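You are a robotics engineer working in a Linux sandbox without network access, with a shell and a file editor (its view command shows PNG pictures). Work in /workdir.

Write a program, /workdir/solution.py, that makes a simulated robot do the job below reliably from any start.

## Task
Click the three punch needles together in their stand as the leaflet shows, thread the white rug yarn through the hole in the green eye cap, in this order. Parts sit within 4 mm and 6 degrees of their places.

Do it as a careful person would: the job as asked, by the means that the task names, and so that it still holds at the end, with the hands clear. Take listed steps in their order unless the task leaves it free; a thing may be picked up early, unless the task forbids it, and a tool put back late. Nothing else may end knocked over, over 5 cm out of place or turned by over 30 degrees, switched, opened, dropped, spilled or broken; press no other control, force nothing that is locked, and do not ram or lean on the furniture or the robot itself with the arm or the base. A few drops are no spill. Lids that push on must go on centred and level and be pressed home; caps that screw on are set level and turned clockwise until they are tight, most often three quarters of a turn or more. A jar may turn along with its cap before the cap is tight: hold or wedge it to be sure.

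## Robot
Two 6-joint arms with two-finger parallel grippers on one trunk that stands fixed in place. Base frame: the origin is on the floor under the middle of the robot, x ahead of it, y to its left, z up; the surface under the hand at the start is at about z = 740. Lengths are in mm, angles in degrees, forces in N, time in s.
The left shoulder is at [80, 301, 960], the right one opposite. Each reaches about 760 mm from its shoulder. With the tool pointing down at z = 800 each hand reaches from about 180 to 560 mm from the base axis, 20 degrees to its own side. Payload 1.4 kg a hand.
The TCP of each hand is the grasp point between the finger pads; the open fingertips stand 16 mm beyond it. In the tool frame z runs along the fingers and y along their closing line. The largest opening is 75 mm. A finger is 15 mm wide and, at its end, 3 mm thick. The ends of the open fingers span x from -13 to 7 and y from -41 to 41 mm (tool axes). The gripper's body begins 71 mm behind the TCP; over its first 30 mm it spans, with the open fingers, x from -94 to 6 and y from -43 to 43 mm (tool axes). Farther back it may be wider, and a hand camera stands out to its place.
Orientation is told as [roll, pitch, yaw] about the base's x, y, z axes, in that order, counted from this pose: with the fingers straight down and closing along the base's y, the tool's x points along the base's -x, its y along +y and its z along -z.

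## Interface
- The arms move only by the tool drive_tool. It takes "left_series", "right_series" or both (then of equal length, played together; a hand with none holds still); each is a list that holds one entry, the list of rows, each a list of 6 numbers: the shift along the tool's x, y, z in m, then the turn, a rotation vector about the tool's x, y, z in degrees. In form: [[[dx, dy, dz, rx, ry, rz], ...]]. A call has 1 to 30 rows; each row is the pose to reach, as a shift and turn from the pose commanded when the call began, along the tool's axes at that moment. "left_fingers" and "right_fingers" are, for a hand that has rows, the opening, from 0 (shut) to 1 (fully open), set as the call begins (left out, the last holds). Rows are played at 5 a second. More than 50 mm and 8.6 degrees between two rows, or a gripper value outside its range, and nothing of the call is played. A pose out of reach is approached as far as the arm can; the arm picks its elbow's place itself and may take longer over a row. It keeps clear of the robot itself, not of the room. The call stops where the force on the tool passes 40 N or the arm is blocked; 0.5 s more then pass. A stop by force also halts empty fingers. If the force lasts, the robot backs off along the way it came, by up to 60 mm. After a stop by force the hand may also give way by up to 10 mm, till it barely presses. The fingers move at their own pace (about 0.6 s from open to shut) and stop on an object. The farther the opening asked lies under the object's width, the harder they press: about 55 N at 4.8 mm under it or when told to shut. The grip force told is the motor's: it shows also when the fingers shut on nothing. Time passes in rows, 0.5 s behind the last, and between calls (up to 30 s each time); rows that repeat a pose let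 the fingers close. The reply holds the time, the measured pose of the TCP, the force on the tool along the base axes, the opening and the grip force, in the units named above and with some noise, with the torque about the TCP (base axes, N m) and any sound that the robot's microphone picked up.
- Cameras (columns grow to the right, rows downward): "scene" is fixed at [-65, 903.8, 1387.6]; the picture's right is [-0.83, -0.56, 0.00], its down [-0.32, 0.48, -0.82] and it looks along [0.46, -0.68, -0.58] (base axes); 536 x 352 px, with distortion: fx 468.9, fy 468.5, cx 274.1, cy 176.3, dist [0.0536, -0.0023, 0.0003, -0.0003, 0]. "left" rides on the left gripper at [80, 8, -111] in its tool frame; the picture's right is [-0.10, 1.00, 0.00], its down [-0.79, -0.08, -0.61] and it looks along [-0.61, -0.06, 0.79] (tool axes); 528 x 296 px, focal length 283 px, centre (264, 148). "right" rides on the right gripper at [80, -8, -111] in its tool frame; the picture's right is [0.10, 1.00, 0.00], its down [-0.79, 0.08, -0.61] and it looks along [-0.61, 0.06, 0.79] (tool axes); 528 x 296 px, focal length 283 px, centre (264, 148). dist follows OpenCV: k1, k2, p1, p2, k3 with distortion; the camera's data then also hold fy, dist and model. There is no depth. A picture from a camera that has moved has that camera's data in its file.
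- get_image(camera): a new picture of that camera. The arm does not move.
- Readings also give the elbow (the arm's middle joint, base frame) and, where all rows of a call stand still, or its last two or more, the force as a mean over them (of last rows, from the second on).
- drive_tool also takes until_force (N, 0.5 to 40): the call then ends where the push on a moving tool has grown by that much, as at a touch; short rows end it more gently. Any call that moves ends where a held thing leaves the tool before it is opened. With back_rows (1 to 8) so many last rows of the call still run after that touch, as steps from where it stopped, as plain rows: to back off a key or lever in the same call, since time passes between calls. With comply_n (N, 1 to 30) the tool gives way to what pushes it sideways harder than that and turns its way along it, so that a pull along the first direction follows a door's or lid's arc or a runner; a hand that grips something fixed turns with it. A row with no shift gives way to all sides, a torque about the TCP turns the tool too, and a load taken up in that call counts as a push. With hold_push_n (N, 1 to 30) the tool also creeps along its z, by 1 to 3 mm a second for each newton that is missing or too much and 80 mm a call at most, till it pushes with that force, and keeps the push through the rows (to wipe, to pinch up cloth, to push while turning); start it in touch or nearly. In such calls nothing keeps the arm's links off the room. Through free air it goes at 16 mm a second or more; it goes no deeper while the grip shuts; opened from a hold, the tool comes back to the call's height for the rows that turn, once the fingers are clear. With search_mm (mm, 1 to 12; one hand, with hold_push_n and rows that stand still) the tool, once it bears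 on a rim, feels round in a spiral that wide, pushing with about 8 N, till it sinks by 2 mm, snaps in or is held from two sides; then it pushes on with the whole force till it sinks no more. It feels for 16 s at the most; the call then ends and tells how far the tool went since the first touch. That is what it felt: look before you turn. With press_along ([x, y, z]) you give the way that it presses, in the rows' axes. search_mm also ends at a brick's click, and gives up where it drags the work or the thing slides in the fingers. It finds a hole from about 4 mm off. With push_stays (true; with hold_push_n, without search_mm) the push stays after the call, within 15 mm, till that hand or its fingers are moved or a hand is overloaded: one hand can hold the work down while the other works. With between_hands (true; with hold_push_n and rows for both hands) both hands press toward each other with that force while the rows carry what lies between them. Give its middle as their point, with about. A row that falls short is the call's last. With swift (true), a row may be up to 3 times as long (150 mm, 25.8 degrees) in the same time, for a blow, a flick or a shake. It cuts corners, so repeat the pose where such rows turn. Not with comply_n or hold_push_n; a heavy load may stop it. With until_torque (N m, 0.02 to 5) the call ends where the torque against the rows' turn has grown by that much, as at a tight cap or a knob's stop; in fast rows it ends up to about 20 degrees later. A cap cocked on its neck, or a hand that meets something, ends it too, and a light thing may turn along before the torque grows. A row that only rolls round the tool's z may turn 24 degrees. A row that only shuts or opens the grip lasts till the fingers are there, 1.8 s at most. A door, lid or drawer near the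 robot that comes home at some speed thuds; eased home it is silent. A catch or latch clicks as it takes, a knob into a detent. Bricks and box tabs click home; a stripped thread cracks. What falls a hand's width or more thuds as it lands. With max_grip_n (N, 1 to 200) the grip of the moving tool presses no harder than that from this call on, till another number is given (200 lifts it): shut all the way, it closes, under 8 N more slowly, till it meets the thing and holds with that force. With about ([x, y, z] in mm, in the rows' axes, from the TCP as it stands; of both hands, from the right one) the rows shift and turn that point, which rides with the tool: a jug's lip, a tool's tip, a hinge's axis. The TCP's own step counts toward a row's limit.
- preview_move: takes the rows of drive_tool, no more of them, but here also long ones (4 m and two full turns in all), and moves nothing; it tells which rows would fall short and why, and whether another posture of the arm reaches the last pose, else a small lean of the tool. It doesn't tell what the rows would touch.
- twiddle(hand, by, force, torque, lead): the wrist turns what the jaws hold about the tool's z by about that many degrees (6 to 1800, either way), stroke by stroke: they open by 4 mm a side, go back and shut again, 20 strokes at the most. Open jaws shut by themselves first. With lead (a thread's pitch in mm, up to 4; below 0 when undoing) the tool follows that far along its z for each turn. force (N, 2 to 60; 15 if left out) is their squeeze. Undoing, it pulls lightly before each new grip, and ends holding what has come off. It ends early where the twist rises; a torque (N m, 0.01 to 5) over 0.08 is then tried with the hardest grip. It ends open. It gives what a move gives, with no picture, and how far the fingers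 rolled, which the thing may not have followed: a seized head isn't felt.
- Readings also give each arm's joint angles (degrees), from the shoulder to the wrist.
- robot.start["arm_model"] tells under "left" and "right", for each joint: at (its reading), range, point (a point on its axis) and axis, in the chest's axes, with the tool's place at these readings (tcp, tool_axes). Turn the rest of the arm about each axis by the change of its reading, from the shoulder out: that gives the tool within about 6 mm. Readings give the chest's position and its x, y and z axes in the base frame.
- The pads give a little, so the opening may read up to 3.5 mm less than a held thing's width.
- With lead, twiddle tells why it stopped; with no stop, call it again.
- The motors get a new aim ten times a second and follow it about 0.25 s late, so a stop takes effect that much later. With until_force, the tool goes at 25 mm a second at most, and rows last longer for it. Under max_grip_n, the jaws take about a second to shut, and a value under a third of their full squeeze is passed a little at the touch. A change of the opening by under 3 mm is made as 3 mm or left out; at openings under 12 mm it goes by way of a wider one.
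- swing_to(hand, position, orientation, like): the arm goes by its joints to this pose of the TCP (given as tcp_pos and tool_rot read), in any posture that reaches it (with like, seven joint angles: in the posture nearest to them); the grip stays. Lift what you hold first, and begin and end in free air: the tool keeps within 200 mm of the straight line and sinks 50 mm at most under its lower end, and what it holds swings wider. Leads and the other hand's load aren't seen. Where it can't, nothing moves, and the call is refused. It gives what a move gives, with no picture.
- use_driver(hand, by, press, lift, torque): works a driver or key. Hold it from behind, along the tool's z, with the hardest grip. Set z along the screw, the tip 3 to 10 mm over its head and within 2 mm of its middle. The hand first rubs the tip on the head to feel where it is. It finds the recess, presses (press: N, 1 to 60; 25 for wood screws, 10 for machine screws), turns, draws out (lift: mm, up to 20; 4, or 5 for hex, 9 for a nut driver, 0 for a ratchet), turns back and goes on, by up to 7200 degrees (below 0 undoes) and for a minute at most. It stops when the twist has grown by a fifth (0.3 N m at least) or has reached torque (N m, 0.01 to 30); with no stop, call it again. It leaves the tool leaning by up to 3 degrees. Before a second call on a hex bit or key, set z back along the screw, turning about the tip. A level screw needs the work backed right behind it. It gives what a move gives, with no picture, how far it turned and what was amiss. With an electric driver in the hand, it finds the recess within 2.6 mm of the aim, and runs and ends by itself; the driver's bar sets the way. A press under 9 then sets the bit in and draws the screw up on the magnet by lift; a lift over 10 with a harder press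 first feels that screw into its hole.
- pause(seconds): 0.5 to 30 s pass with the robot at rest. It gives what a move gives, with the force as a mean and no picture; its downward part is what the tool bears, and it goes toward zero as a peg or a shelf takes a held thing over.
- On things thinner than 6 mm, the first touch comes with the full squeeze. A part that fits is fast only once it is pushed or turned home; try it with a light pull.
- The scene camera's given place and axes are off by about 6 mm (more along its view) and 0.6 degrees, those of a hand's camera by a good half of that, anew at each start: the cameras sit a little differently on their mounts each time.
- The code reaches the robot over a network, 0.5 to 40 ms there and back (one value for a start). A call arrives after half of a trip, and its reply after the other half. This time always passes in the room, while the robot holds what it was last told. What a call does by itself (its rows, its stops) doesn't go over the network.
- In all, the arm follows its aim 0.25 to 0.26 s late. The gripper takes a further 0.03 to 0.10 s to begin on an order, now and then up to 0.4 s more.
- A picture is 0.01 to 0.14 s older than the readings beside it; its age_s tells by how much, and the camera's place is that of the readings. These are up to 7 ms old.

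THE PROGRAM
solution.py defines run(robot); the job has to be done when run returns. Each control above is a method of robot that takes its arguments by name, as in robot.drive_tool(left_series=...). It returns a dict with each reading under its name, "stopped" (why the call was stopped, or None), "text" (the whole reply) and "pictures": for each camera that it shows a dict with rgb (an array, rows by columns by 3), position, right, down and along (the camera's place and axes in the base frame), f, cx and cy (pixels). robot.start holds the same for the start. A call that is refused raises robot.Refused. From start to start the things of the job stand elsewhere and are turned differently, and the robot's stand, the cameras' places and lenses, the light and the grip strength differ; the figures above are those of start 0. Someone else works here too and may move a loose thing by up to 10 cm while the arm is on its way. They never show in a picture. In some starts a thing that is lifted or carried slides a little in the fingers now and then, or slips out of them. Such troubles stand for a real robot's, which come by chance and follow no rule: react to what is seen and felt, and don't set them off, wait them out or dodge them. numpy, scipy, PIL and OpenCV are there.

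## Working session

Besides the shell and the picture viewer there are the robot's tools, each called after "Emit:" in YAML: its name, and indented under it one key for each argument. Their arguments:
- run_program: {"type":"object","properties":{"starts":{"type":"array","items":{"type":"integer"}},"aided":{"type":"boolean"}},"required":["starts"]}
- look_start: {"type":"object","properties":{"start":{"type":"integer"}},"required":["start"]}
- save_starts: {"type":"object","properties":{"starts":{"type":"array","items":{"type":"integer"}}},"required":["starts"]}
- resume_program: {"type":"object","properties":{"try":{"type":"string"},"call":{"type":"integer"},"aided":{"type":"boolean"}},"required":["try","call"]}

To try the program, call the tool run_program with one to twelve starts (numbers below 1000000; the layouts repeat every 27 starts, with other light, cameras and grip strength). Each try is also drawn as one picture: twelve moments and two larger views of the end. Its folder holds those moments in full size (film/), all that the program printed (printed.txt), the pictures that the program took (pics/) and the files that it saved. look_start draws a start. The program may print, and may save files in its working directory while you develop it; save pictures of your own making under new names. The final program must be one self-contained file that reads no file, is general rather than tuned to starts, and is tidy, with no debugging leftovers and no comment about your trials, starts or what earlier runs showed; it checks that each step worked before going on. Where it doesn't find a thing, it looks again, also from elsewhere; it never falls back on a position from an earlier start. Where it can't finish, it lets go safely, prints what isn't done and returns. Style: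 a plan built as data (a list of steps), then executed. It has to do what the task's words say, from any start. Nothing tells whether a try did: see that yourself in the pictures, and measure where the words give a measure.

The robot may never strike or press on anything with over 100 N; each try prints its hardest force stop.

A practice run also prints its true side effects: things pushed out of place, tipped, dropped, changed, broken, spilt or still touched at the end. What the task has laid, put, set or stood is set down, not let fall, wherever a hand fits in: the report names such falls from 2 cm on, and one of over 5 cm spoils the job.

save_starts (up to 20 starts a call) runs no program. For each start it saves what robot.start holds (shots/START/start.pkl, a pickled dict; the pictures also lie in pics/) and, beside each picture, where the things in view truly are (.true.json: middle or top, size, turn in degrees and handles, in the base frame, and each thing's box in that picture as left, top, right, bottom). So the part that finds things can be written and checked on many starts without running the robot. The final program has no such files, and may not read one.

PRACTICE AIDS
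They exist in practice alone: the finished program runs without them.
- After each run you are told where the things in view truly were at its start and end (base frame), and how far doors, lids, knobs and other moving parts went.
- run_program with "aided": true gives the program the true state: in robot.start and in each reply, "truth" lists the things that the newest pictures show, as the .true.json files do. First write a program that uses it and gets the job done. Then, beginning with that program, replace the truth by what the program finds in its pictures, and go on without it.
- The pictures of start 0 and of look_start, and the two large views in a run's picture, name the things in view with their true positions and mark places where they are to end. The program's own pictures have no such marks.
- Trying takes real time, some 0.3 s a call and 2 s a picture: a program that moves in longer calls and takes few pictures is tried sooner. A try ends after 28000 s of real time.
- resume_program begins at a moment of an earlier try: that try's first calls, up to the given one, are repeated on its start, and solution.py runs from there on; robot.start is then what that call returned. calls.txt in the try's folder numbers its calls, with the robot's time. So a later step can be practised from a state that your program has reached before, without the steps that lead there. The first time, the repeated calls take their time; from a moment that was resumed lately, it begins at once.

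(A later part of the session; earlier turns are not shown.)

```bash
cd /workdir && cat src/pc*
```

```text
# ---------------------------------------------------------------- taking the yarn off the table

YARN_OUT, YARN_OPENING = 38.0, 14.0  # how much of its end stands out before the fingers, and their opening round it
SQUARE, ASKEW = np.array([30, 24, 10]), np.array([42, 34, 11])  # limits to the angles of a pinch: for threading, for moving the yarn


def frame_toward(way):
    """The attitude of a tool that points down with its x along a direction."""
    return frame_along(way)[..., [2, 0, 1]] * [1, -1, -1]


def offering(attitudes, point, spot):
    """Tool poses that bring a point of the tool to a spot."""
    return pose(attitudes, spot - spin(attitudes, point))


def pinching(spots, ways, angles=np.zeros(3)):
    """Tool poses with the fingertips on the table at spots and with x along directions, but for some angles."""
    attitudes = frame_toward(ways) @ about(2, angles[..., 0]) @ about(1, angles[..., 1]) @ about(0, angles[..., 2])
    rise, bank = attitudes[..., 2, :1], attitudes[..., 2, 1:2]
    toward_low_corner = np.clip(20 * rise, -5, 5)
    lift = 0.5 + 7 * np.abs(rise) - toward_low_corner * rise + (YARN_OPENING / 2 + 3) * np.abs(bank)
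    return offering(attitudes, FINGER_TIP.mean(0) - toward_low_corner * [1, 0, 0], spots * [1, 1, 0] + (TABLE + lift) * UP)


def yarn_root(pitch):
    """In the tool frame, where pinched yarn leaves the fingers, with x along it and z up from the table."""
    return inverse(pinching(np.zeros(3), heading(0), np.array([0, pitch, 0]))) @ at(8, 0, YARN_LEVEL)


STRAIGHT_END = carry(yarn_root(0), np.arange(0, YARN_OUT, YARN_STEP)[:, None] * [1, 0, 0])


@dataclass
class Pinch:
    """A way to pinch the yarn off the table."""
    hand: str
    out: float  # how far from its end
    side: int  # the end then stands out on this side of the tool's x
    angles: np.ndarray  # the tool's turn from the yarn's direction, its pitch and its roll
    score: float
    leash: float = 0.0  # so far from the skein it may be carried
    tail: float = 0.0  # about so much yarn then hangs from the fingers


def pinch_at(line, out, side, angles):
    front, back = point_along(line, [out, out + 14])
    return pinching((front + back) / 2, side * (front - back), angles)


def pinch_ease(cell, hand, tools):
    return np.minimum(ease(cell, hand, from_above(shifted(tools, 3.5 * UP)), YARN_OPENING, cell.shapes()) / 0.6, 1)


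def plan_pinch(cell, hand, out, side, limits):
    """The best way for a hand to pinch the yarn at a place, as squarely as its reach allows."""
    angles = cell.rng.uniform(-1, 1, (300, 3)) * limits * np.minimum(np.linspace(0, 2, 300), 1)[:, None]
    scores = pinch_ease(cell, hand, pinch_at(cell.yarn, out, side, angles)) / (1 + norm(angles / [40, 18, 11]) ** 2)
    own, spots = point_along(cell.yarn, out + np.arange(-9.0, 24, 2)), cell.yarn_map.spots(0.5)
    strays = np.sum((norm(spots - own[8]) < 10) & (norm(spots[:, None] - own).min(-1) > 4.5))
    return Pinch(hand, out, side, angles[scores.argmax()], scores.max() / (1 + (strays / 2) ** 2))


def level_end(cell, picture):
    """The yarn from the fingers to its tip, in the tool frame, as if it stood out level."""
    root = yarn_root(cell.pinch.angles[1])
    place, directions = cell.arms[cell.yarn_hand].tool @ root, np.arange(-80.0, 81, 5)
    shown = plain_evidence(picture, pos(place))

    def value(points):
        return shown(carry(place, points))

    direction = directions[value(heading(directions)[:, None] * np.arange(2.0, 11)[:, None]).mean(-1).argmax()]
    return carry(root, follow_strand(value, np.zeros(3), direction, YARN_STEP, LONGEST_RUN))


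def held_end(cell, pictures, expected):
    """The yarn from the fingers to its tip, in the tool frame, from several pictures."""
    tool = cell.arms[cell.yarn_hand].tool
    root = tool @ yarn_root(cell.pinch.angles[1])
    value = agreement(cell, pictures, carry(root, [15, 0, 0]))
    starts, off = patch(pos(root), rot(root)[:, 0], 3)
    return carry(inverse(tool), trace_yarn(value, starts, 0.15 * off**2, rot(root)[:, 0], 60, expected))


def pinch_yarn(cell, pinch):
    """Pinch the yarn off the table; tells whether it has come along."""
    hand, arm, tips = pinch.hand, cell.arms[pinch.hand], FINGER_TIP.mean(0)

    def target(height):
        return shifted(pinch_at(cell.yarn, pinch.out, pinch.side, pinch.angles), height * UP)

    cell.park(OTHER[hand])
    arm.set_fingers(YARN_OPENING)
    cell.go(hand, arm.joints_for(target(35)))
    cell.yarn = realign(cell.look(hand), cell.yarn, pinch.out)
    arm.slide(target(7))
    arm.settle(target(6), tips, 1.2)
    arm.hold_still(3)
    free = arm.force[2]
    for height in (3, 1, -0.5, -2, -3.5, -5, -6.5, -8, -10):
        arm.creep(target(height), tips, rows=3)
        arm.hold_still(3)
        if height < 0 and arm.force[2] > max(4.5, free + 2):
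            break
    arm.set_fingers(0)
    arm.hold_still(2)
    cell.yarn_hand, cell.pinch, cell.held = hand, pinch, STRAIGHT_END
    arm.slide(target(HOVER))
    first = level_end(cell, cell.look(hand))
    arm.slide(max((arm.tool @ at(0, side, -10) for side in (-15, 15)),
                  key=lambda tool: np.nan_to_num(cell.room(hand, arm.joints_for(tool), cell.obstacles(hand)), nan=-99)))
    cell.held = min(first, level_end(cell, cell.look(hand)), key=len)  # what lies behind it cannot prolong it twice
    if length_of(cell.held) < 7:
        arm.slide(target(8))
        arm.bumps.append(arm.tool)
        cell.yarn_hand = None
        let_go(cell, hand, YARN_OPENING)
    return cell.yarn_hand is not None


def lay_yarn(cell):
    """Lay the held yarn down where its end can be taken for the eye.

    A short end is drawn forward to straighten what follows it; a long one is let down tip first.
    """
    hand, skein, pinch = cell.yarn_hand, pos(cell.furniture["skein"][0].place), cell.pinch
    arm, spots, extra = cell.arms[hand], free_spots(cell, 4000, 55), max(pinch.tail, length_of(cell.held)) - YARN_OUT
    ways = heading(bearing(spots - skein) + cell.rng.uniform(-65, 65, len(spots)))
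    places = pinching(spots - max(extra, 0) * ways, pinch.side * ways, pinch.angles * [0, 1, 0])
    starts = shifted(places, 8 * UP + (extra * (ways + UP) if extra > 20 else -50 * ways))
    feeds = {other: plan_feed(cell, other, STRAIGHT_END)[0] for other in HANDS}
    scores = np.max([both(pinch_ease(cell, other, pinching(spots, ways)), feeds[other]) for other in HANDS], 0) + 0.02
    scores = np.minimum(scores, np.minimum(pinch_ease(cell, hand, places), pinch_ease(cell, hand, starts)))
    reach, travel = norm(pos(starts) - skein), (pos(starts) - pos(arm.tool)) * [1, 1, 0]
    scores *= (2 + np.sum(unit(travel) * ways, -1)) / (1 + (reach / pinch.leash) ** 10 + (150 / reach) ** 3 + norm(travel) / 1000)
    if not scores.any():
        raise Trouble("there is no place to lay the yarn")
    best = scores.argmax()
    cell.go(hand, arm.joints_for(shifted(starts[best], HOVER * UP)), 20.0)
    arm.slide(starts[best], shifted(places[best], 4 * UP))
    cell.yarn = spots[best] * [1, 1, 0] + YARN_LEVEL * UP + np.arange(YARN_OUT, -40, -4)[:, None] * ways[best]
    cell.yarn_hand, cell.yarn_fold = None, carry(places[best], FINGER_TIP.mean(0))
    let_go(cell, hand, YARN_OPENING)


def fit_to_feed(held):
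    return 0.6 * YARN_OUT < length_of(held) < 1.23 * YARN_OUT and norm(held[-1] - held[0]) > 0.75 * length_of(held)


def pinch_to_feed(cell, feeds, wanted):
    """The best pinch near the end for a hand that can go on to the eye with it, if that is as easy as wanted."""
    outs = np.unique(np.minimum(YARN_OUT + np.array([-5, 0, 5]), length_of(cell.yarn) - 10))
    pinch = max((plan_pinch(cell, hand, out, 1, SQUARE) for hand in HANDS for out in outs),
                key=lambda way: both(way.score, feeds[way.hand]) / (1 + abs(way.out - YARN_OUT) / 25))
    return pinch if pinch.out > 0.75 * YARN_OUT and both(pinch.score, feeds[pinch.hand]) > wanted else None


def pinch_to_move(cell):
    """The best pinch for moving the yarn to a better place, if there is any."""
    outs = np.unique(np.minimum([YARN_OUT, 55, 75, 110, 160, 220], length_of(cell.yarn) - 10))
    pinch = max((plan_pinch(cell, *way, ASKEW) for way in itertools.product(HANDS, outs, (1, -1))),
                key=lambda way: min(way.score, 0.6) / (way.out + 30))
    return pinch if pinch.score > 0 else None


def take_yarn(cell):
    """Take the yarn near its end with a hand that can bring it to the eye, if need be by way of a better place.

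    Where its end cannot be found or reached, its outermost part is moved.
    """
    if cell.yarn_hand or cell.threaded is not None:
        return
    feeds = {hand: plan_feed(cell, hand, STRAIGHT_END)[0] for hand in HANDS}
    for relays_left in (3, 2, 1, 0):
        free = find_yarn(cell)
        direct = free and pinch_to_feed(cell, feeds, min(EASY_ENOUGH, 0.4 * max(feeds.values())) if relays_left else 0)
        pinch = direct or free and pinch_to_move(cell)
        if not pinch:
            cell.yarn, free = cell.yarn_map.outermost(cell), False
            if not (pinch := pinch_to_move(cell)):
                break
        lies = norm(point_along(cell.yarn, pinch.out) - pos(cell.furniture["skein"][0].place))
        pinch.leash, pinch.tail = max(lies + 30, 0.7 * free * (YARN_LENGTH - pinch.out)), pinch.out if free else 140
        if pinch_yarn(cell, pinch):
            cell.yarn, cell.yarn_map = None, YarnMap(cell)
            if direct and fit_to_feed(cell.held):
                return
            lay_yarn(cell)
    raise Trouble("the end of the yarn cannot be taken")


# ---------------------------------------------------------------- threading the eye

YARN_PAD = np.array([-2.0, 0, 10])  # where the fingers take an end that stands free
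STAND_OFF = 20.0  # the held end is looked at so far before the eye
RETREAT = at(-3, 0, -27)  # the way in which opened fingers leave the yarn
ENOUGH_THROUGH, WANTED_THROUGH = 54.0, 115.0  # a shorter end may be pulled back by the weight of the rest


def eye_of(cell):
    """The middle of the eye, with x along its hole."""
    return cell.place(EYED) @ at(z=EYE_CENTRE)


def eye_shapes(cell, thickness=2.0):
    return [cell.shape(EYED), Box(eye_of(cell), np.array([thickness, 2 * EYE_RADIUS + 2, 2 * EYE_RADIUS + 2]))]


def scatter_about(rng, frames, limits, count):
    """Random attitudes, turned from frames about their z, y and x in turn by at most the limits."""
    z, y, x = (rng.uniform(-1, 1, (count, 3)) * limits).T
    return frames @ about(2, z) @ about(1, y) @ about(0, x)


def slant_of(attitudes, held, way):
    """How far the tip of a held end and the whole of it point off a direction."""
    tip, whole = (angle_between(spin(attitudes, held[-1] - held[k]), way) for k in (-5, 0))
    return np.hypot(0.8 * tip, 0.6 * whole)


def beyond_eye(cell, tool, held):
    """The part of a held end that has passed the eye."""
    line = carry(tool, held)
    return line[norm(line - pos(eye_of(cell))).argmin():]


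def plan_take(cell, hand, far, count=4000):
    """The score and the tool pose of the best way to pinch an end that has come through the eye."""
    spots, rng = cell.rng.integers(3, min(len(far) - 1, 18), count), cell.rng
    along = unit(far[spots + 1] - far[spots - 2])
    attitudes = scatter_about(rng, scatter_about(rng, frame_toward(along), (0, 0, 100), count), (30, 65, 0), count)
    tools = offering(attitudes @ about(2, rng.choice([0, 180], count)), YARN_PAD, far[spots])
    stations = np.array([tools @ at(z=-30), tools, shifted(tools, 15 * unit(far[4] - far[0]))])
    scores = ease(cell, hand, stations, YARN_OPENING, cell.shapes([EYED, "yarn end"]), eye_shapes(cell, 6.0))
    scores *= np.minimum(1, (len(far) - 1 - spots) * YARN_STEP / 9) * (1 - np.abs(np.sum(attitudes[..., 1] * along, -1)))
    return scores.max(), tools[scores.argmax()]


def plan_hand_over(cell, feeder, tool, held, count=4000):
    """The same while the feeding hand still holds the yarn."""
    places = (tool, tool @ RETREAT)
    with cell.supposing([shape for T in places for shape in arm_shapes(feeder, cell.arms[feeder].joints_for(T), T, 8)]):
        return plan_take(cell, OTHER[feeder], beyond_eye(cell, tool, held), count)


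def plan_feed(cell, hand, held):
    """The score, direction and attitude of the best way to push an end, held as given, into the eye.

    Yarn that comes from the side of its skein turns the needle least, and the other hand should have room to take it.
    """
    eye, offers = eye_of(cell), [(0, None, None)]
    from_skein = unit((pos(eye) - pos(cell.furniture["skein"][0].place)) * [1, 1, 0])
    for way in (rot(eye)[:, 0], -rot(eye)[:, 0]):
        attitudes = scatter_about(cell.rng, frame_toward(way), (45, 40, 125), 6000)
        attitudes = attitudes[slant_of(attitudes, held, way) < 35]
        inside = offering(attitudes, held[2], pos(eye))
        stations = np.array([offering(attitudes, held[-1], pos(eye) - STAND_OFF * way), inside, inside @ RETREAT])
        scores = ease(cell, hand, stations, 3.0, cell.shapes([EYED]), eye_shapes(cell)) * (0.65 + 0.35 * way @ from_skein)
        scores *= np.minimum(1 - attitudes[:, 2, 2] / 1.3, 1) / (1 + (slant_of(attitudes, held, way) / 20) ** 2)
        for side in (-1, 1):
            for k in np.argsort(-scores * (side * attitudes[..., 2] @ np.cross(UP, way) > 0))[:1]:
                if 0.5 * max(offer[0] for offer in offers) < scores[k]:
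                    taking = plan_hand_over(cell, hand, inside[k], held, 1500)[0]
                    offers.append((scores[k] * min(0.55 + 1.5 * taking, 1), way, attitudes[k]))
    return max(offers, key=lambda offer: offer[0])


def push_in(cell, attitude, way):
    """Creep with the held end into the eye; a step at the ring that goes astray is taken again."""
    arm, eye, depth = cell.arms[cell.yarn_hand], pos(eye_of(cell)), -2.5

    def station(depth):
        point = point_along(cell.held[::-1], depth)
        return offering(attitude, point, eye + min(depth, 0) * way + np.clip(depth / 10 - 1, 0, 1.5) * UP), point

    arm.slide(station(-7)[0], pace=4)
    for _ in range(10):
        arm.settle(*station(depth), 1.1, LAX)
        arm.creep(*station(depth + 5), LAX, 2)
        depth += 5 * (norm(np.cross(arm.miss(*station(depth + 5))[:3], way)) < 2)
        if depth > 5:
            break
    for depth in np.linspace(depth, length_of(cell.held[3:]), 4)[1:]:
        arm.settle(*station(depth), 2.2, (STRICT + LAX) / 2)


def feed_yarn(cell):
    """Push the held end into the eye as far as the fingers can go."""
    if cell.threaded is not None:
        return
    hand = cell.yarn_hand
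    arm, watcher, way, attitude, length = cell.arms[hand], OTHER[hand], None, None, length_of(cell.held)

    def target(point, before):
        return offering(attitude, point, pos(eye_of(cell)) - before * way)

    def measure(spots):
        """The held end as it is now, and whether the eye is where it is believed to be."""
        inside = target(cell.held[2], 0)
        keep_off, pictures = arm_shapes(hand, arm.joints_for(inside), inside, 0), [cell.look(hand)]
        for count in (2, 1, 1):
            pictures = watch(cell, carry(arm.tool, spots), way, (watcher,), pictures, count, keep_off)
            if abs(length_of(line := held_end(cell, pictures, length)) - length) < 7:
                break
        return line, sum(EYED in picture.found for picture in pictures) > 2 * sum(EYED in picture.missed for picture in pictures)

    for attempt in range(6):
        if way is None or slant_of(attitude, cell.held, way) > 35:
            _, way, attitude = plan_feed(cell, hand, cell.held)
            if way is None:
                break
            cell.park(watcher)
            cell.go(hand, arm.joints_for(shifted(target(cell.held[-1], STAND_OFF), 15 * UP)), 20.0)
        cell.look(hand)
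        arm.slide(target(cell.held[-1], STAND_OFF))
        held, _ = measure(cell.held[[2, len(cell.held) // 2, -1]])
        if not fit_to_feed(held):
            if attempt >= 2:
                break
            way = None
            continue
        cell.held = held
        if slant_of(attitude, held, way) > 35:
            continue
        push_in(cell, attitude, way)
        seen, steady = measure(held[[4, len(held) // 2, -1]])
        ahead = carry(inverse(pose(frame_toward(way), pos(eye_of(cell)))), carry(arm.tool, seen))
        if steady and ahead[-1, 0] > 0.4 * length_of(held) and norm(ahead - [3, 0, 0]).min() < 5:
            cell.threaded, cell.held = way, seen
            return
        arm.slide(target(held[-1], STAND_OFF), pace=5)
        if not steady:
            cell.belief.loosen(EYED, (3, 3, 0, 2, 2, 0))
        way = None if read_eye(cell, EYED, (watcher,)) else way
    cell.park(watcher)
    lay_yarn(cell)
    raise Trouble("the yarn does not go into the eye")


def leave_yarn(cell, hand):
    """Let go of the yarn near the eye and back away from it."""
    arm = cell.arms[hand]
    arm.set_fingers(8)
    if cell.yarn_hand == hand:
        cell.yarn_hand = None
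    arm.slide(arm.tool @ RETREAT, pace=5)
    back_off(cell, hand)
    cell.park(hand)


def through_eye(cell, pictures):
    """The runs of yarn from the eye to its tip and toward its skein; None unless it passes through the hole."""
    eye = pos(eye_of(cell)) - 1.5 * UP
    value = agreement(cell, pictures, eye)
    starts = 1.5 * np.array([node for node in itertools.product(range(-2, 3), repeat=3) if np.dot(node, node) < 6])
    first = trace_yarn(value, eye + starts, 0.03 * norm(starts) ** 2, cell.threaded, 90)
    if len(first) < 6:
        return None
    runs = [first, trace_yarn(value, first[:1], np.zeros(1), first[0] - first[3], 30)]
    if len(runs[1]) < 6 or norm(runs[0][4] - runs[1][4]) < 13 or norm((runs[0][4] + runs[1][4]) / 2 - eye) > 5:
        return None
    runs.sort(key=lambda run: -unit(run[4] - run[0]) @ cell.threaded - 0.8 * (length_of(run) < 50))
    return runs if length_of(runs[1]) > 44 else None


def hanging_end(cell):
    """The end of the yarn behind the eye, once no hand holds it; the arms keep off both runs from then on."""
    way, pictures = cell.threaded, []
    for across in (way, np.cross(UP, way), way):
        pictures += watch(cell, pos(eye_of(cell)) + np.array([[-10], [10], [25]]) * way, across, HANDS, [], 3)
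        if runs := through_eye(cell, pictures[-3:]) or len(pictures) > 3 and through_eye(cell, pictures):
            for name, run in zip(("yarn end", "yarn"), runs):
                cell.furniture[name] = [Rod(start, end, 2) for start, end in zip(run[3::4], [*run[7::4], run[-1]])]
            return runs[0]
    if not any(EYED in picture.found for picture in pictures):
        check_place(cell, EYED)
    cell.threaded = None
    cell.furniture.update({"yarn end": [], "yarn": []})
    raise Trouble("the yarn is not in the eye")


def plan_pull(cell, hand, wanted):
    """The end pose of the best way for a pinching hand to draw the yarn on by a length, along the hole if it can."""
    count, rng, tool, eye = 2500, cell.rng, cell.arms[hand].tool, pos(eye_of(cell))
    aside, slope, share = rng.uniform(-70, 70, count), rng.uniform(-0.8, 0.2, count), rng.uniform(0.2, 1, count)
    pad, bend = carry(tool, YARN_PAD), rng.normal(size=(count, 3)) * 20
    ends = eye + (norm(pad - eye) + share * wanted)[:, None] * unit(heading(bearing(cell.threaded) + aside) + slope[:, None] * UP)
    stations = [offering(turn(f * bend) @ rot(tool), YARN_PAD, pad + f * (ends - pad)) for f in (0.2, 0.45, 0.7, 1)]
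    scores = ease(cell, hand, np.array([*stations, stations[-1] @ RETREAT]), 6.0,
                  cell.shapes([EYED, "yarn", "yarn end"]), eye_shapes(cell))
    scores *= share**2 / (1 + (aside / 40) ** 2 + (slope + 0.3) ** 2 + (norm(bend) / 100) ** 2)
    if not scores.any():
        raise Trouble("there is no room to draw the yarn on")
    return stations[-1][scores.argmax()]


def take_end(cell, hand, tool):
    """Pinch the end behind the eye with a hand at a pose."""
    arm, grasp = cell.arms[hand], inverse(eye_of(cell)) @ tool
    arm.set_fingers(YARN_OPENING)
    cell.go(hand, arm.joints_for(tool @ at(z=-30)))
    for short in (10, 0):
        cell.look(hand)
        arm.slide(eye_of(cell) @ grasp @ at(z=-short), pace=5)
    for farther in (0, 3.5):
        arm.settle(shifted(eye_of(cell) @ grasp, farther * cell.threaded), YARN_PAD, 1.2, LAX)
        arm.set_fingers(0)
        if arm.gap < 0.7:
            cell.yarn_hand = hand
            return
        arm.set_fingers(YARN_OPENING)
    raise Trouble("the fingers catch the eye along with the yarn")


def pull_end(cell, hand, far):
    cell.arms[hand].slide(plan_pull(cell, hand, WANTED_THROUGH - length_of(far)), pace=5)
    leave_yarn(cell, hand)


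def hand_over(cell):
    """Have the other hand take the end and draw it on before the feeding hand lets go, if there is room for both."""
    feeder = cell.yarn_hand
    tool = cell.arms[feeder].tool
    far = beyond_eye(cell, tool, cell.held)
    score, taking = plan_hand_over(cell, feeder, tool, cell.held)
    if score > 0.08:
        take_end(cell, OTHER[feeder], taking)
    leave_yarn(cell, feeder)
    if cell.yarn_hand:
        pull_end(cell, cell.yarn_hand, far)


def draw_yarn(cell):
    """Take the end behind the eye and draw it on until it hangs there by itself."""
    if cell.yarn_hand:
        hand_over(cell)
    for _ in range(4):
        far = hanging_end(cell)
        if length_of(far) > ENOUGH_THROUGH:
            return
        (score, tool), hand = max(((plan_take(cell, hand, far), hand) for hand in HANDS), key=lambda offer: offer[0][0])
        if score <= 0:
            square_eye(cell, EYED)
            continue
        cell.park(OTHER[hand])
        take_end(cell, hand, tool)
        pull_end(cell, hand, far)
    raise Trouble("the yarn cannot be drawn far enough through the eye")


def check_yarn(cell):
    """See that the yarn still hangs in the eye."""
    if length_of(hanging_end(cell)) < 0.75 * ENOUGH_THROUGH:
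        raise Trouble("the yarn has slid back")
```

```bash
cd /workdir && cat src/p6* src/p7*
```

```text
# ---------------------------------------------------------------- moving an arm

DEAD_BAND = np.array([0.25, 0.85, 0.48, 0.46, 0.39, 0.39])  # degrees by which friction holds a joint off its aim
PLAY = np.array([0.19, 0.06, 0.02, 0.04, 0.08, 0.08])  # degrees of slack behind the motor
SCATTER = np.array([0.12, 0.2, 0.15, 0.18, 0.12, 0.12])  # degrees by which a short step of a joint misses
STRICT, LAX = np.array([1, 1, 0.6, 0.7, 0.7, 0.5]), np.array([1, 1, 1, 0.18, 0.18, 0.18])  # weights on shift and turn
STIFFNESS = np.radians([75.0, 75, 75, 15, 11, 11])  # N m for each degree
FULL_GAP = 75.0


class Trouble(Exception):
    """A step did not work out."""


class Arm:
    """Drives one arm along true paths, making up for the friction and slack of its joints."""

    def __init__(self, robot, hand, belief):
        self.robot, self.hand, self.belief = robot, hand, belief
        self.slack, self.snaps, self.bumps, self.grip = np.zeros(6), 0, [], None
        self.read(robot.start)
        self.aim = self.motor.copy()
        self.opening = self.gap

    def read(self, reply):
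        def reading(name):
            return reply[f"{self.hand}_{name}"]

        self.told = pose(told_rotation(reading("tool_rot")), reading("tcp_pos"))
        self.motor = np.delete(reading("joint angles"), 2)
        self.sharpen(self.told)
        self.gap = reading("finger_gap")
        self.force = np.array(reply.get(f"{self.hand}_mean force") or reading("ft_force"))
        self.torque = np.array(reading("ft_torque"))
        self.text = reply["text"]
        self.snaps += "snap" in str(reply.get("heard"))

    def sharpen(self, told):
        """A told pose gives the joint angles more finely than their own readings."""
        exact = solve_joints(self.hand, told)
        if np.all(np.abs(exact - self.motor) < 0.6):
            self.motor = exact

    @property
    def q(self):
        return self.motor - self.slack

    @property
    def tool(self):
        return self.belief.tool(self.hand, self.q)

    def joints_for(self, T, near=None):
        """Joint angles that put the true tool at poses T; NaN where there are none."""
        q = np.broadcast_to(self.q if near is None else near, T.shape[:-2] + (6,))
        for _ in range(4):
            found = solve_joints(self.hand, T @ inverse(self.belief.tool(self.hand, q)) @ forward(self.hand, q))
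            q = np.where(np.isnan(found), q, found)
        return found

    def send(self, aims, **options):
        """Play joint aims as rows, with more between those that lie too far apart."""
        aims = np.vstack([self.aim, aims])
        steps = offset_of(forward(self.hand, aims[:-1]), forward(self.hand, aims[1:]))
        counts = 1 + np.maximum(norm(steps[:, :3]) / 44, norm(steps[:, 3:]) / 7.6).astype(int)
        aims = np.vstack([np.linspace(a, b, count + 1)[1:] for a, b, count in zip(aims, aims[1:], counts)])
        for rows in np.split(aims, range(30, len(aims), 30)):
            before = self.motor
            moves = offset_of(forward(self.hand, self.aim), forward(self.hand, rows)) * [1e-3, 1e-3, 1e-3, 1, 1, 1]
            reply = self.robot.drive_tool(**{f"{self.hand}_series": [moves.tolist()]}, **options)
            self.read(reply)
            self.slack = np.clip(self.slack + self.motor - before, -PLAY, PLAY)
            self.belief.travel(self.hand, np.abs(self.motor - before).sum())
            self.aim = rows[-1].copy()
            if reply["stopped"] or "out of reach" in self.text:
                self.aim = self.motor.copy()
                self.bumps.append(self.tool)
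                raise Trouble(f"the {self.hand} arm stopped short")

    def follow(self, path, free=True, **options):
        """Take the joints through a path, a row for each of its points; free says that it ends in free air."""
        for begin in range(0, len(path), 29):
            lead = np.clip(self.aim - self.q, -DEAD_BAND - PLAY, DEAD_BAND + PLAY)
            turning, run, aims = self.q, np.zeros(6), []
            for q in path[begin:begin + 29]:
                step = np.where(np.abs(q - turning) > 0.03, q - turning, 0)
                lead = np.where(step != 0, np.sign(step) * (DEAD_BAND + PLAY), lead)
                run = np.where(step * run < 0, step, run + step)
                turning = turning + step
                aims.append(turning + lead)
            self.send(np.array(aims + aims[-1:]), **options)
            self.slack = np.where(np.abs(run) > 0.6, np.sign(run) * PLAY, self.slack)
            if begin + 29 >= len(path):
                self.come_to_rest()
            if free and norm(self.force) < 8:
                off = self.motor + (np.abs(run) > 0.6) * np.sign(run) * DEAD_BAND - self.aim
                usual = np.where(np.abs(run) > 0.6, 0.3, DEAD_BAND + 0.3)
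                self.aim += off - np.clip(off, -usual, usual)

    def paced(self, path, pace):
        """Rows along a finely divided joint path, easing in and out; pace is the longest step in mm."""
        tools = forward(self.hand, path)
        steps = offset_of(tools[:-1], tools[1:])
        effort = np.max([norm(steps[:, :3]) / pace, norm(steps[:, 3:]) / min(5.8, 0.4 * pace),
                         np.abs(np.diff(path, axis=0)).max(-1) / 8], 0)
        done = np.concatenate([[0], np.cumsum(effort + 1e-9)])
        count = int(done[-1] + 1.5) + 1
        speed = np.minimum(1, np.minimum(np.arange(count) + 0.8, np.arange(count)[::-1] + 0.8) / 2)
        marks = np.cumsum(speed) / speed.sum() * done[-1]
        return np.column_stack([np.interp(marks, done, angles) for angles in path.T])

    def swing(self, stations, pace=32.0):
        """Go by the joints through the given postures."""
        rows, last = [], self.q
        for q in stations:
            rows.append(self.paced(np.linspace(last, q, 24), pace))
            last = q
        self.follow(np.vstack(rows))

    def slide(self, *goals, pace=12.0, **options):
        """Take the tool along straight lines through true poses."""
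        rows, last = [], self.tool
        for goal in goals:
            path = self.joints_for(blend(last, goal, np.linspace(0, 1, 16)))
            if not joint_room(path[1:]).min() > -1.5:
                raise Trouble(f"the {self.hand} arm cannot reach along that line")
            rows.append(self.paced(path, pace))
            last = goal
        self.follow(np.vstack(rows), **options)

    def miss(self, goal, point):
        """The shift of a point of the tool and the turn, in base axes, that are still missing to a true pose."""
        return np.concatenate([carry(goal, point) - carry(self.tool, point), turn_of(rot(goal) @ rot(self.tool).T)])

    def rates(self, point):
        """Shift of a point of the tool (mm) and turn (degrees) in base axes for a degree of each joint."""
        J = jacobian(self.hand, self.q)
        lever = spin(rot(self.tool), point)
        return np.vstack([np.radians(1000 * J[:3] + np.cross(J[3:].T, lever).T), J[3:]])

    def creep(self, goal, point=(0, 0, 0), weights=STRICT, rows=1):
        """One short step toward a true pose, by as few joints as will do, since each one that moves adds scatter."""
        J, miss = self.rates(point) * weights[:, None], self.miss(goal, point) * weights
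        used = np.array(list(itertools.product((0, 1), repeat=6)))
        steps = np.linalg.pinv(J * used[:, None]) @ miss * used
        step = steps[np.argmin(norm(steps @ J.T - miss) ** 2 + used @ (SCATTER * norm(J.T)) ** 2)]
        way, lead = np.sign(step), self.aim - self.motor
        lead = np.where(way * lead > 0.6 * DEAD_BAND, lead, way * DEAD_BAND)
        taut = np.where(step != 0, self.q + way * PLAY + lead, self.aim)
        if step.any():
            self.send(np.linspace(taut + step, taut, rows)[::-1])

    def settle(self, goal, point=(0, 0, 0), within=0.6, weights=STRICT, give=0.0):
        """Creep on until a point of the tool is where a true pose has it; each try is content with a little less.

        Where the tool bears on something, the pose rises by up to give.
        """
        for allowed in within + 0.07 * np.arange(16):
            if norm(self.miss(goal, point) * weights * [1, 1, 1, 0.6, 0.6, 0.6]) < allowed:
                break
            if give > 0 and self.force[2] > 6:
                goal, give = shifted(goal, 1.2 * UP), give - 1.2
            self.creep(goal, point, weights)
            if norm(self.force) > 12 and norm(self.miss(goal, point)[:3]) > 2.5:
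                self.bumps.append(self.tool)
                raise Trouble(f"something is in the way of the {self.hand} hand")

    def lean(self, force, goal, point):
        """One step toward pressing straight down with a force at a point of the tool, which keeps the goal's attitude."""
        J = self.rates(point)
        torque = np.degrees(J[:3].T @ np.clip(self.force - force * UP, -5, 5)) / 1000
        upright = np.linalg.solve(J, self.miss(goal, point) * [0.3, 0.3, 0, 0.5, 0.5, 0.5])
        aims = np.linspace(self.aim, self.aim + 0.7 * torque / STIFFNESS + upright, 4)
        self.send(aims[[1, 2, 3, 3, 3, 3]])

    def hold_still(self, rows=3, **options):
        self.send(np.tile(self.aim, (rows, 1)), **options)

    def come_to_rest(self):
        """A stretched arm goes on swaying after a move."""
        for _ in range(4 if self.q[2] < 48 else 0):
            before = self.motor
            self.hold_still(2)
            if np.abs(self.motor - before).max() < 0.4:
                break

    def set_fingers(self, opening):
        if opening != self.opening or abs(self.gap - opening) > 3:
            self.opening = opening
            self.hold_still(1, **{f"{self.hand}_fingers": float(np.clip(opening / FULL_GAP, 0, 1))})
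# ---------------------------------------------------------------- the work place: arms, cameras and what is known

PARK = np.array([-55.0, -10, 110, 70, 90, 0])
UNSURVEYED = [Box(at(700, 200, TABLE), np.array([1100, 1600, 170])),
              Box(pose(about(1, -54), [740, 200, 873]), np.array([440, 800, 60])),
              Box(at(900, 200, 880), np.array([300, 800, 280]))]


class Cell:
    def __init__(self, robot):
        self.robot = robot
        first = {name: Picture(data, name) for name, data in robot.start["pictures"].items()}
        self.belief = Belief(first["scene"].told, {})
        self.arms = {hand: Arm(robot, hand, self.belief) for hand in HANDS}
        self.told_mounts = {hand: inverse(self.arms[hand].told) @ first[hand].told for hand in HANDS}
        self.belief.mounts.update(self.told_mounts)
        self.gains = {hand: white_balance(first[hand].rgb) for hand in HANDS}
        self.furniture = {"unsurveyed": UNSURVEYED}
        self.last_seen, self.span, self.border, self.stand_misses = {}, None, 0.0, 0
        self.clicked, self.block_home = set(), None
        self.yarn = self.yarn_map = None  # its line on the table from the free end on, and all that has been seen of it
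        self.yarn_fold = None  # where it was last let go: what looks like an end there is a fold
        self.yarn_hand = self.pinch = self.held = None  # who holds it, how, and the shape of the end before the fingers
        self.threaded = None  # the direction in which it passes through the eye
        self.rng = np.random.default_rng(0)

    @property
    def postures(self):
        return {hand: arm.q for hand, arm in self.arms.items()}

    def known(self):
        return [name for name in THINGS if name in self.belief.frames]

    def place(self, name):
        return self.belief.place(name, self.postures)

    def parent(self, name):
        return self.belief.frames[name][0]

    def held_by(self, hand):
        return [name for name in self.known() if self.parent(name) == hand]

    def is_empty(self, hand):
        return not self.held_by(hand) and self.yarn_hand != hand

    def is_seated(self, name):
        return name in self.known() and self.parent(name) in THINGS

    def borne_by(self, name):
        return [other for other in self.known() if self.parent(other) == name]

    def forget(self, name):
        """Give up a part's place, and the places of those on it."""
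        for other in self.borne_by(name):
            self.forget(other)
        self.last_seen[name] = pos(self.place(name))
        del self.belief.frames[name]

    def thing(self, name):
        """A thing with those of its features that the parts put together leave in sight."""
        thing = THINGS[name]
        if name == "stand":
            filled = [PARTS[point].colour for point in self.borne_by(name)]
            return replace(thing, drums=[drum for drum in thing.drums if not drum.bare or drum.colour not in filled])
        if thing.kind == "point" and self.place(name)[2, 2] > 0.9:
            stub = [Drum(thing.colour, 7, 17, 3, slants=(0, 36), bare=True)]
            drums = [replace(drum, slants=(40, 180)) for drum in thing.drums] + [Drum(thing.colour, 7, 7, 7.4, "disc", slants=(0, 40))]
            return replace(thing, drums=[] if self.borne_by(name) else stub if self.parent(name) == "stand" else drums)
        return thing

    def shape(self, name):
        return THINGS[name].shape(self.place(name))

    def shapes(self, skip=()):
        """The things and the furniture, as obstacles."""
        things = [self.shape(name) for name in self.known() if name not in skip]
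        return things + [shape for name, shapes in self.furniture.items() if name not in skip for shape in shapes]

    @contextmanager
    def supposing(self, shapes, name="supposed"):
        """For a while, count some more shapes as obstacles, or others for a piece of furniture."""
        real, self.furniture = self.furniture, {**self.furniture, name: shapes}
        try:
            yield
        finally:
            self.furniture = real

    def boxes(self):
        return [self.shape("stand"), *self.furniture["point block"], *self.furniture["skein"]]

    def screens(self):
        """The furniture that can hide a part from a camera."""
        return self.furniture.get("point block", []) + self.furniture.get("leaflet", [])[:1]

    def arm_shapes(self, hand):
        arm = self.arms[hand]
        return arm_shapes(hand, arm.q, arm.tool, arm.gap)

    def parked_shapes(self, hand):
        return arm_shapes(hand, PARK, self.belief.tool(hand, PARK), FULL_GAP)

    def obstacles(self, hand):
        return self.shapes(self.held_by(hand)) + self.arm_shapes(OTHER[hand])

    def hand_balls(self, hand):
        """The gripper and what it holds."""
        balls = [gripper_balls(hand, self.arms[hand].gap)]
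        balls += [part_balls(THINGS[name], self.belief.relative(name)) for name in self.held_by(hand)]
        return np.vstack(balls)

    def arm_balls(self, hand, q, balls):
        """Centres and radii of the balls of a hand and its arm."""
        links, radii = link_balls(hand, q)
        return np.concatenate([carry(self.belief.tool(hand, q), balls[:, :3]), links], -2), np.append(balls[:, 3], radii)

    def rooms(self, hand, q, obstacles, balls, reach):
        """How far each ball of the hand and the arm stays from the table, the trunk and the obstacles."""
        points, radii = self.arm_balls(hand, q, balls)
        rooms = np.minimum(clearance(points, radii, obstacles, reach), points[..., 2] - radii - TABLE)
        rooms[..., -1] = np.minimum(rooms[..., -1], 2 * body_room(hand, q, balls) - 20)
        return rooms

    def room(self, hand, q, obstacles, balls=None, reach=40.0):
        return self.rooms(hand, q, obstacles, self.hand_balls(hand) if balls is None else balls, reach).min(-1)

    def route(self, hand, goal, margin=22.0):
        """Postures that lead an arm to goal by straight joint moves, or None."""
        arm, obstacles, balls = self.arms[hand], self.obstacles(hand), self.hand_balls(hand)
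        ends = np.array([arm.q, goal])
        tight = self.room(hand, ends, obstacles, balls)

        def free(a, b):
            way = np.linspace(a, b, 4 + int(np.abs(a - b) @ [0.5, 0.5, 0.4, 0.25, 0.2, 0.1]))
            gone = np.abs(way[:, None] - ends) @ [1, 1, 0.8, 0.5, 0.4, 0.2]
            needed = np.minimum(margin, (np.minimum(0.8 * tight, tight) - 0.5 + 0.7 * gone).min(-1))
            return np.all(self.room(hand, way, obstacles, balls, margin + 1) >= needed)

        if free(*ends):
            return [goal]
        tools = self.belief.tool(hand, ends)
        lifts = self.rng.uniform([-120, -60, 30], [30, 60, 220], (30, 1, 3))
        mixed = ends[0] + self.rng.uniform(-0.1, 1.1, (120, 6)) * (ends[1] - ends[0])
        extra = np.vstack([arm.joints_for(shifted(tools, lifts)).reshape(-1, 6),
                           mixed + self.rng.normal([0, -20, 0, 5, 0, 0], [8, 18, 20, 20, 12, 10], (120, 6))])
        extra = extra[joint_room(extra) > 2]
        nodes = np.vstack([ends, extra[self.room(hand, extra, obstacles, balls, margin + 6) > margin + 5]])
        costs, checked = norm((nodes[:, None] - nodes) * [1, 1, 1, 0.7, 0.6, 0.4]) + 8, set()
        for _ in range(150):
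            previous = dijkstra(costs, indices=0, return_predecessors=True)[1]
            if previous[1] < 0:
                break
            chain = [1]
            while chain[0] != 0:
                chain.insert(0, previous[chain[0]])
            for a, b in zip(chain, chain[1:]):
                if (a, b) not in checked and not free(nodes[a], nodes[b]):
                    costs[a, b] = costs[b, a] = 0
                    break
                checked.add((a, b))
            else:
                return list(nodes[chain[1:]])
        return None

    def go(self, hand, goal, pace=32.0):
        """Take an arm to a posture round everything that is known."""
        if not joint_room(goal) > -1.5:
            raise Trouble(f"the {hand} arm cannot reach there")
        if not self.get_to(hand, goal, pace):
            raise Trouble(f"no free way for the {hand} arm")

    def get_to(self, hand, goal, pace=32.0):
        """The same, but tells whether there was a way."""
        if np.abs(goal - self.arms[hand].q).max() < 0.5:
            return True
        if stations := self.route(hand, goal) or self.route(hand, goal, 10.0):
            self.arms[hand].swing(stations, pace)
        return bool(stations)

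    def park(self, hand):
        if np.abs(self.arms[hand].q - PARK).max() > 3:
            self.go(hand, PARK)

    def snap(self, hand):
        picture = Picture(self.robot.get_image(camera=hand)["pictures"][hand], hand)
        self.arms[hand].sharpen(picture.told @ inverse(self.told_mounts[hand]))
        picture.rgb *= self.gains[hand]
        picture.gap, picture.postures = self.arms[hand].gap, self.postures
        self.situate(picture)
        return picture

    def situate(self, picture):
        picture.place = self.belief.camera(picture)
        picture.screens = gripper_screens(self.belief.mounts[picture.camera], picture.gap)

    def viewpoints(self, hand, targets, distances, slants, count, obstacles, balls=None, margin=25.0):
        """Random free postures in which a hand's camera has a target in the clear upper middle of its view."""
        draw = self.rng.uniform
        slant = np.radians(draw(*slants, count))[:, None]
        ways = heading(draw(0, 360, count)) * np.sin(slant) - UP * np.cos(slant)
        aims = np.atleast_2d(targets)[self.rng.integers(len(np.atleast_2d(targets)), size=count)]
        cameras = pose(frame_along(ways) @ about(2, draw(0, 360, count)) @ about(0, -14),
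                       aims - ways * np.exp(draw(*np.log(distances), count))[:, None])
        tools = cameras @ inverse(self.belief.mounts[hand])
        q = self.arms[hand].joints_for(tools[joint_room(solve_joints(hand, tools)) > 0][:4000])
        q = q[joint_room(q) > 6]
        q = q[self.room(hand, q, obstacles, balls, margin + 1) > margin]
        return q, self.belief.tool(hand, q) @ self.belief.mounts[hand]

    def check_stand(self, misses=2):
        if self.stand_misses >= misses:
            raise Trouble("the stand is not where it was")

    def bring_camera(self, target, slants, hands, rate, keep_off=()):
        """Bring the camera of an empty hand close to a spot, with a free line of sight; gives that hand, or None.

        rate weighs the lines of sight. With both hands to choose from, the other one is parked.
        """
        offers = []
        for hand in hands:
            obstacles = self.shapes() + self.parked_shapes(OTHER[hand]) if len(hands) > 1 else self.obstacles(hand)
            balls = np.vstack([gripper_balls(hand, gap) for gap in (0, FULL_GAP)])
            q, cameras = self.viewpoints(hand, target, (130, 430), slants, 30000, obstacles, balls, 20.0)
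            apart = clearance(*self.arm_balls(hand, q, balls), keep_off, 43).min(-1) > 42
            q, cameras = q[apart], cameras[apart]
            sights, distances = unit(target - pos(cameras)), norm(target - pos(cameras))
            lines = target - sights[:, None] * np.geomspace(35, 170, 12)[:, None]
            scores = np.clip(clearance(lines, 0, obstacles, 15).min(-1) / 12, 0.01, 1) * rate(sights) / distances
            scores *= np.minimum(joint_room(q) / 14, 1) / (1 + norm(q - self.arms[hand].q) / 500)
            offers += [(scores[k], hand, q[k]) for k in np.argsort(-scores)[:4]]
        for _, hand, q in sorted(offers, key=lambda offer: -offer[0]):
            if len(hands) > 1:
                self.park(OTHER[hand])
            if self.get_to(hand, q):
                self.arms[hand].set_fingers(FULL_GAP)
                return hand
        return None

    def view(self, target, slants, hands=HANDS, rate=lambda sights: 1, keep_off=()):
        """Look at a spot from close by."""
        for angles in (slants, (0, 80)):
            if hand := self.bring_camera(target, angles, hands, rate, keep_off):
                return self.look(hand)
        raise Trouble("no camera can be brought near")

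    def sight(self, picture, name, doubt, shapes, tipped=0):
        """Look for a thing's outline in a picture near where it is believed to be."""
        thing, guess = self.thing(name), self.belief.place(name, picture.postures) @ nudge([0, 0, 0, 0, tipped, 0])
        blur = 2.5 * math.sqrt(np.trace(doubt[:3, :3]) / 2) * picture.f[0] / norm(picture.local(pos(guess)))
        if blur > 6:
            guess = rough_fit(picture, guess, thing.drums, min(1.2 * blur, 24))
        width = np.clip(2 + blur, 3, 6)
        floor = np.diag(np.square([0.7, 0.7, 0.7, 0.7, 0.7, 0.7]))
        place, (edges,) = fit_outline(lambda place, span: [thing.trace(picture, place, span, shapes)], guess,
                                      np.linalg.inv(3 * doubt + floor), (width, max(width / 2, 2.5), 2))
        return Sighting(edges, place)

    def sightings(self, picture, names=None):
        """What a picture confirms of the known things, and which it should show but does not."""
        known = self.known()
        places = {name: self.belief.place(name, picture.postures) for name in known}
        names = [name for name in names or known if self.thing(name).drums
                 and picture.shows(carry(places[name], THINGS[name].middles()), -15).any()
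                 and norm(picture.local(pos(places[name]))) < 650]
        found, missed, other_hand = {}, [], OTHER[picture.camera]
        fixed = self.screens() + arm_shapes(
            other_hand, picture.postures[other_hand], self.belief.place(other_hand, picture.postures), self.arms[other_hand].gap)
        for name, doubt in self.belief.doubts(picture, names).items():
            shapes = [THINGS[other].shape(places[other]) for other in known if other != name]
            tips = (0, -14, 14) if self.parent(name) in HANDS and doubt[4, 4] > 36 else (0,)
            sighting = max((self.sight(picture, name, doubt, shapes + fixed, tipped) for tipped in tips),
                           key=lambda seen: seen.hits)
            r = sighting.residuals(inverse(picture.place) @ places[name])
            surprise = r @ np.linalg.solve(sighting.root @ doubt @ sighting.root.T + np.eye(6), r)
            if sighting.hits >= max(10, 0.45 * sighting.looked) and surprise < 40:
                found[name] = sighting
            elif sighting.looked >= 20:
                missed.append(name)
        return found, missed

    def on_stand(self, names):
        return [name for name in names if name == "stand" or self.is_seated(name)]

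    def follow_stand(self, picture):
        """Allow for a small shift of the stand, if a picture then shows much more of it and of what it bears."""
        firm = self.belief.cov.copy()
        self.belief.loosen("stand", (3.5, 3.5, 0, 0, 0, 2))
        found, missed = self.sightings(picture)
        if len(self.on_stand(found)) >= len(self.on_stand(picture.found)) + 2 > 2 * len(self.on_stand(missed)):
            picture.found, picture.missed = found, missed
        else:
            self.belief.cov = firm

    def look(self, hand, new_hold=False):
        """Take a picture and learn from it; it keeps the names of what it found and missed.

        What the hand itself holds always looks the same to it, so that counts only once for each hold.
        """
        picture = self.snap(hand)
        self.study(picture, new_hold)
        return picture

    def study(self, picture, new_hold):
        picture.found, picture.missed = self.sightings(picture)
        if len(self.on_stand(picture.missed)) >= max(2, len(self.on_stand(picture.found))):
            self.follow_stand(picture)
        if news := {name: seen for name, seen in picture.found.items() if new_hold or self.parent(name) != picture.camera}:
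            self.belief.absorb([(picture, news)], rounds=3)
        if self.on_stand(picture.found):
            self.stand_misses = 0
        elif "stand" in picture.missed:
            self.stand_misses += 1
```

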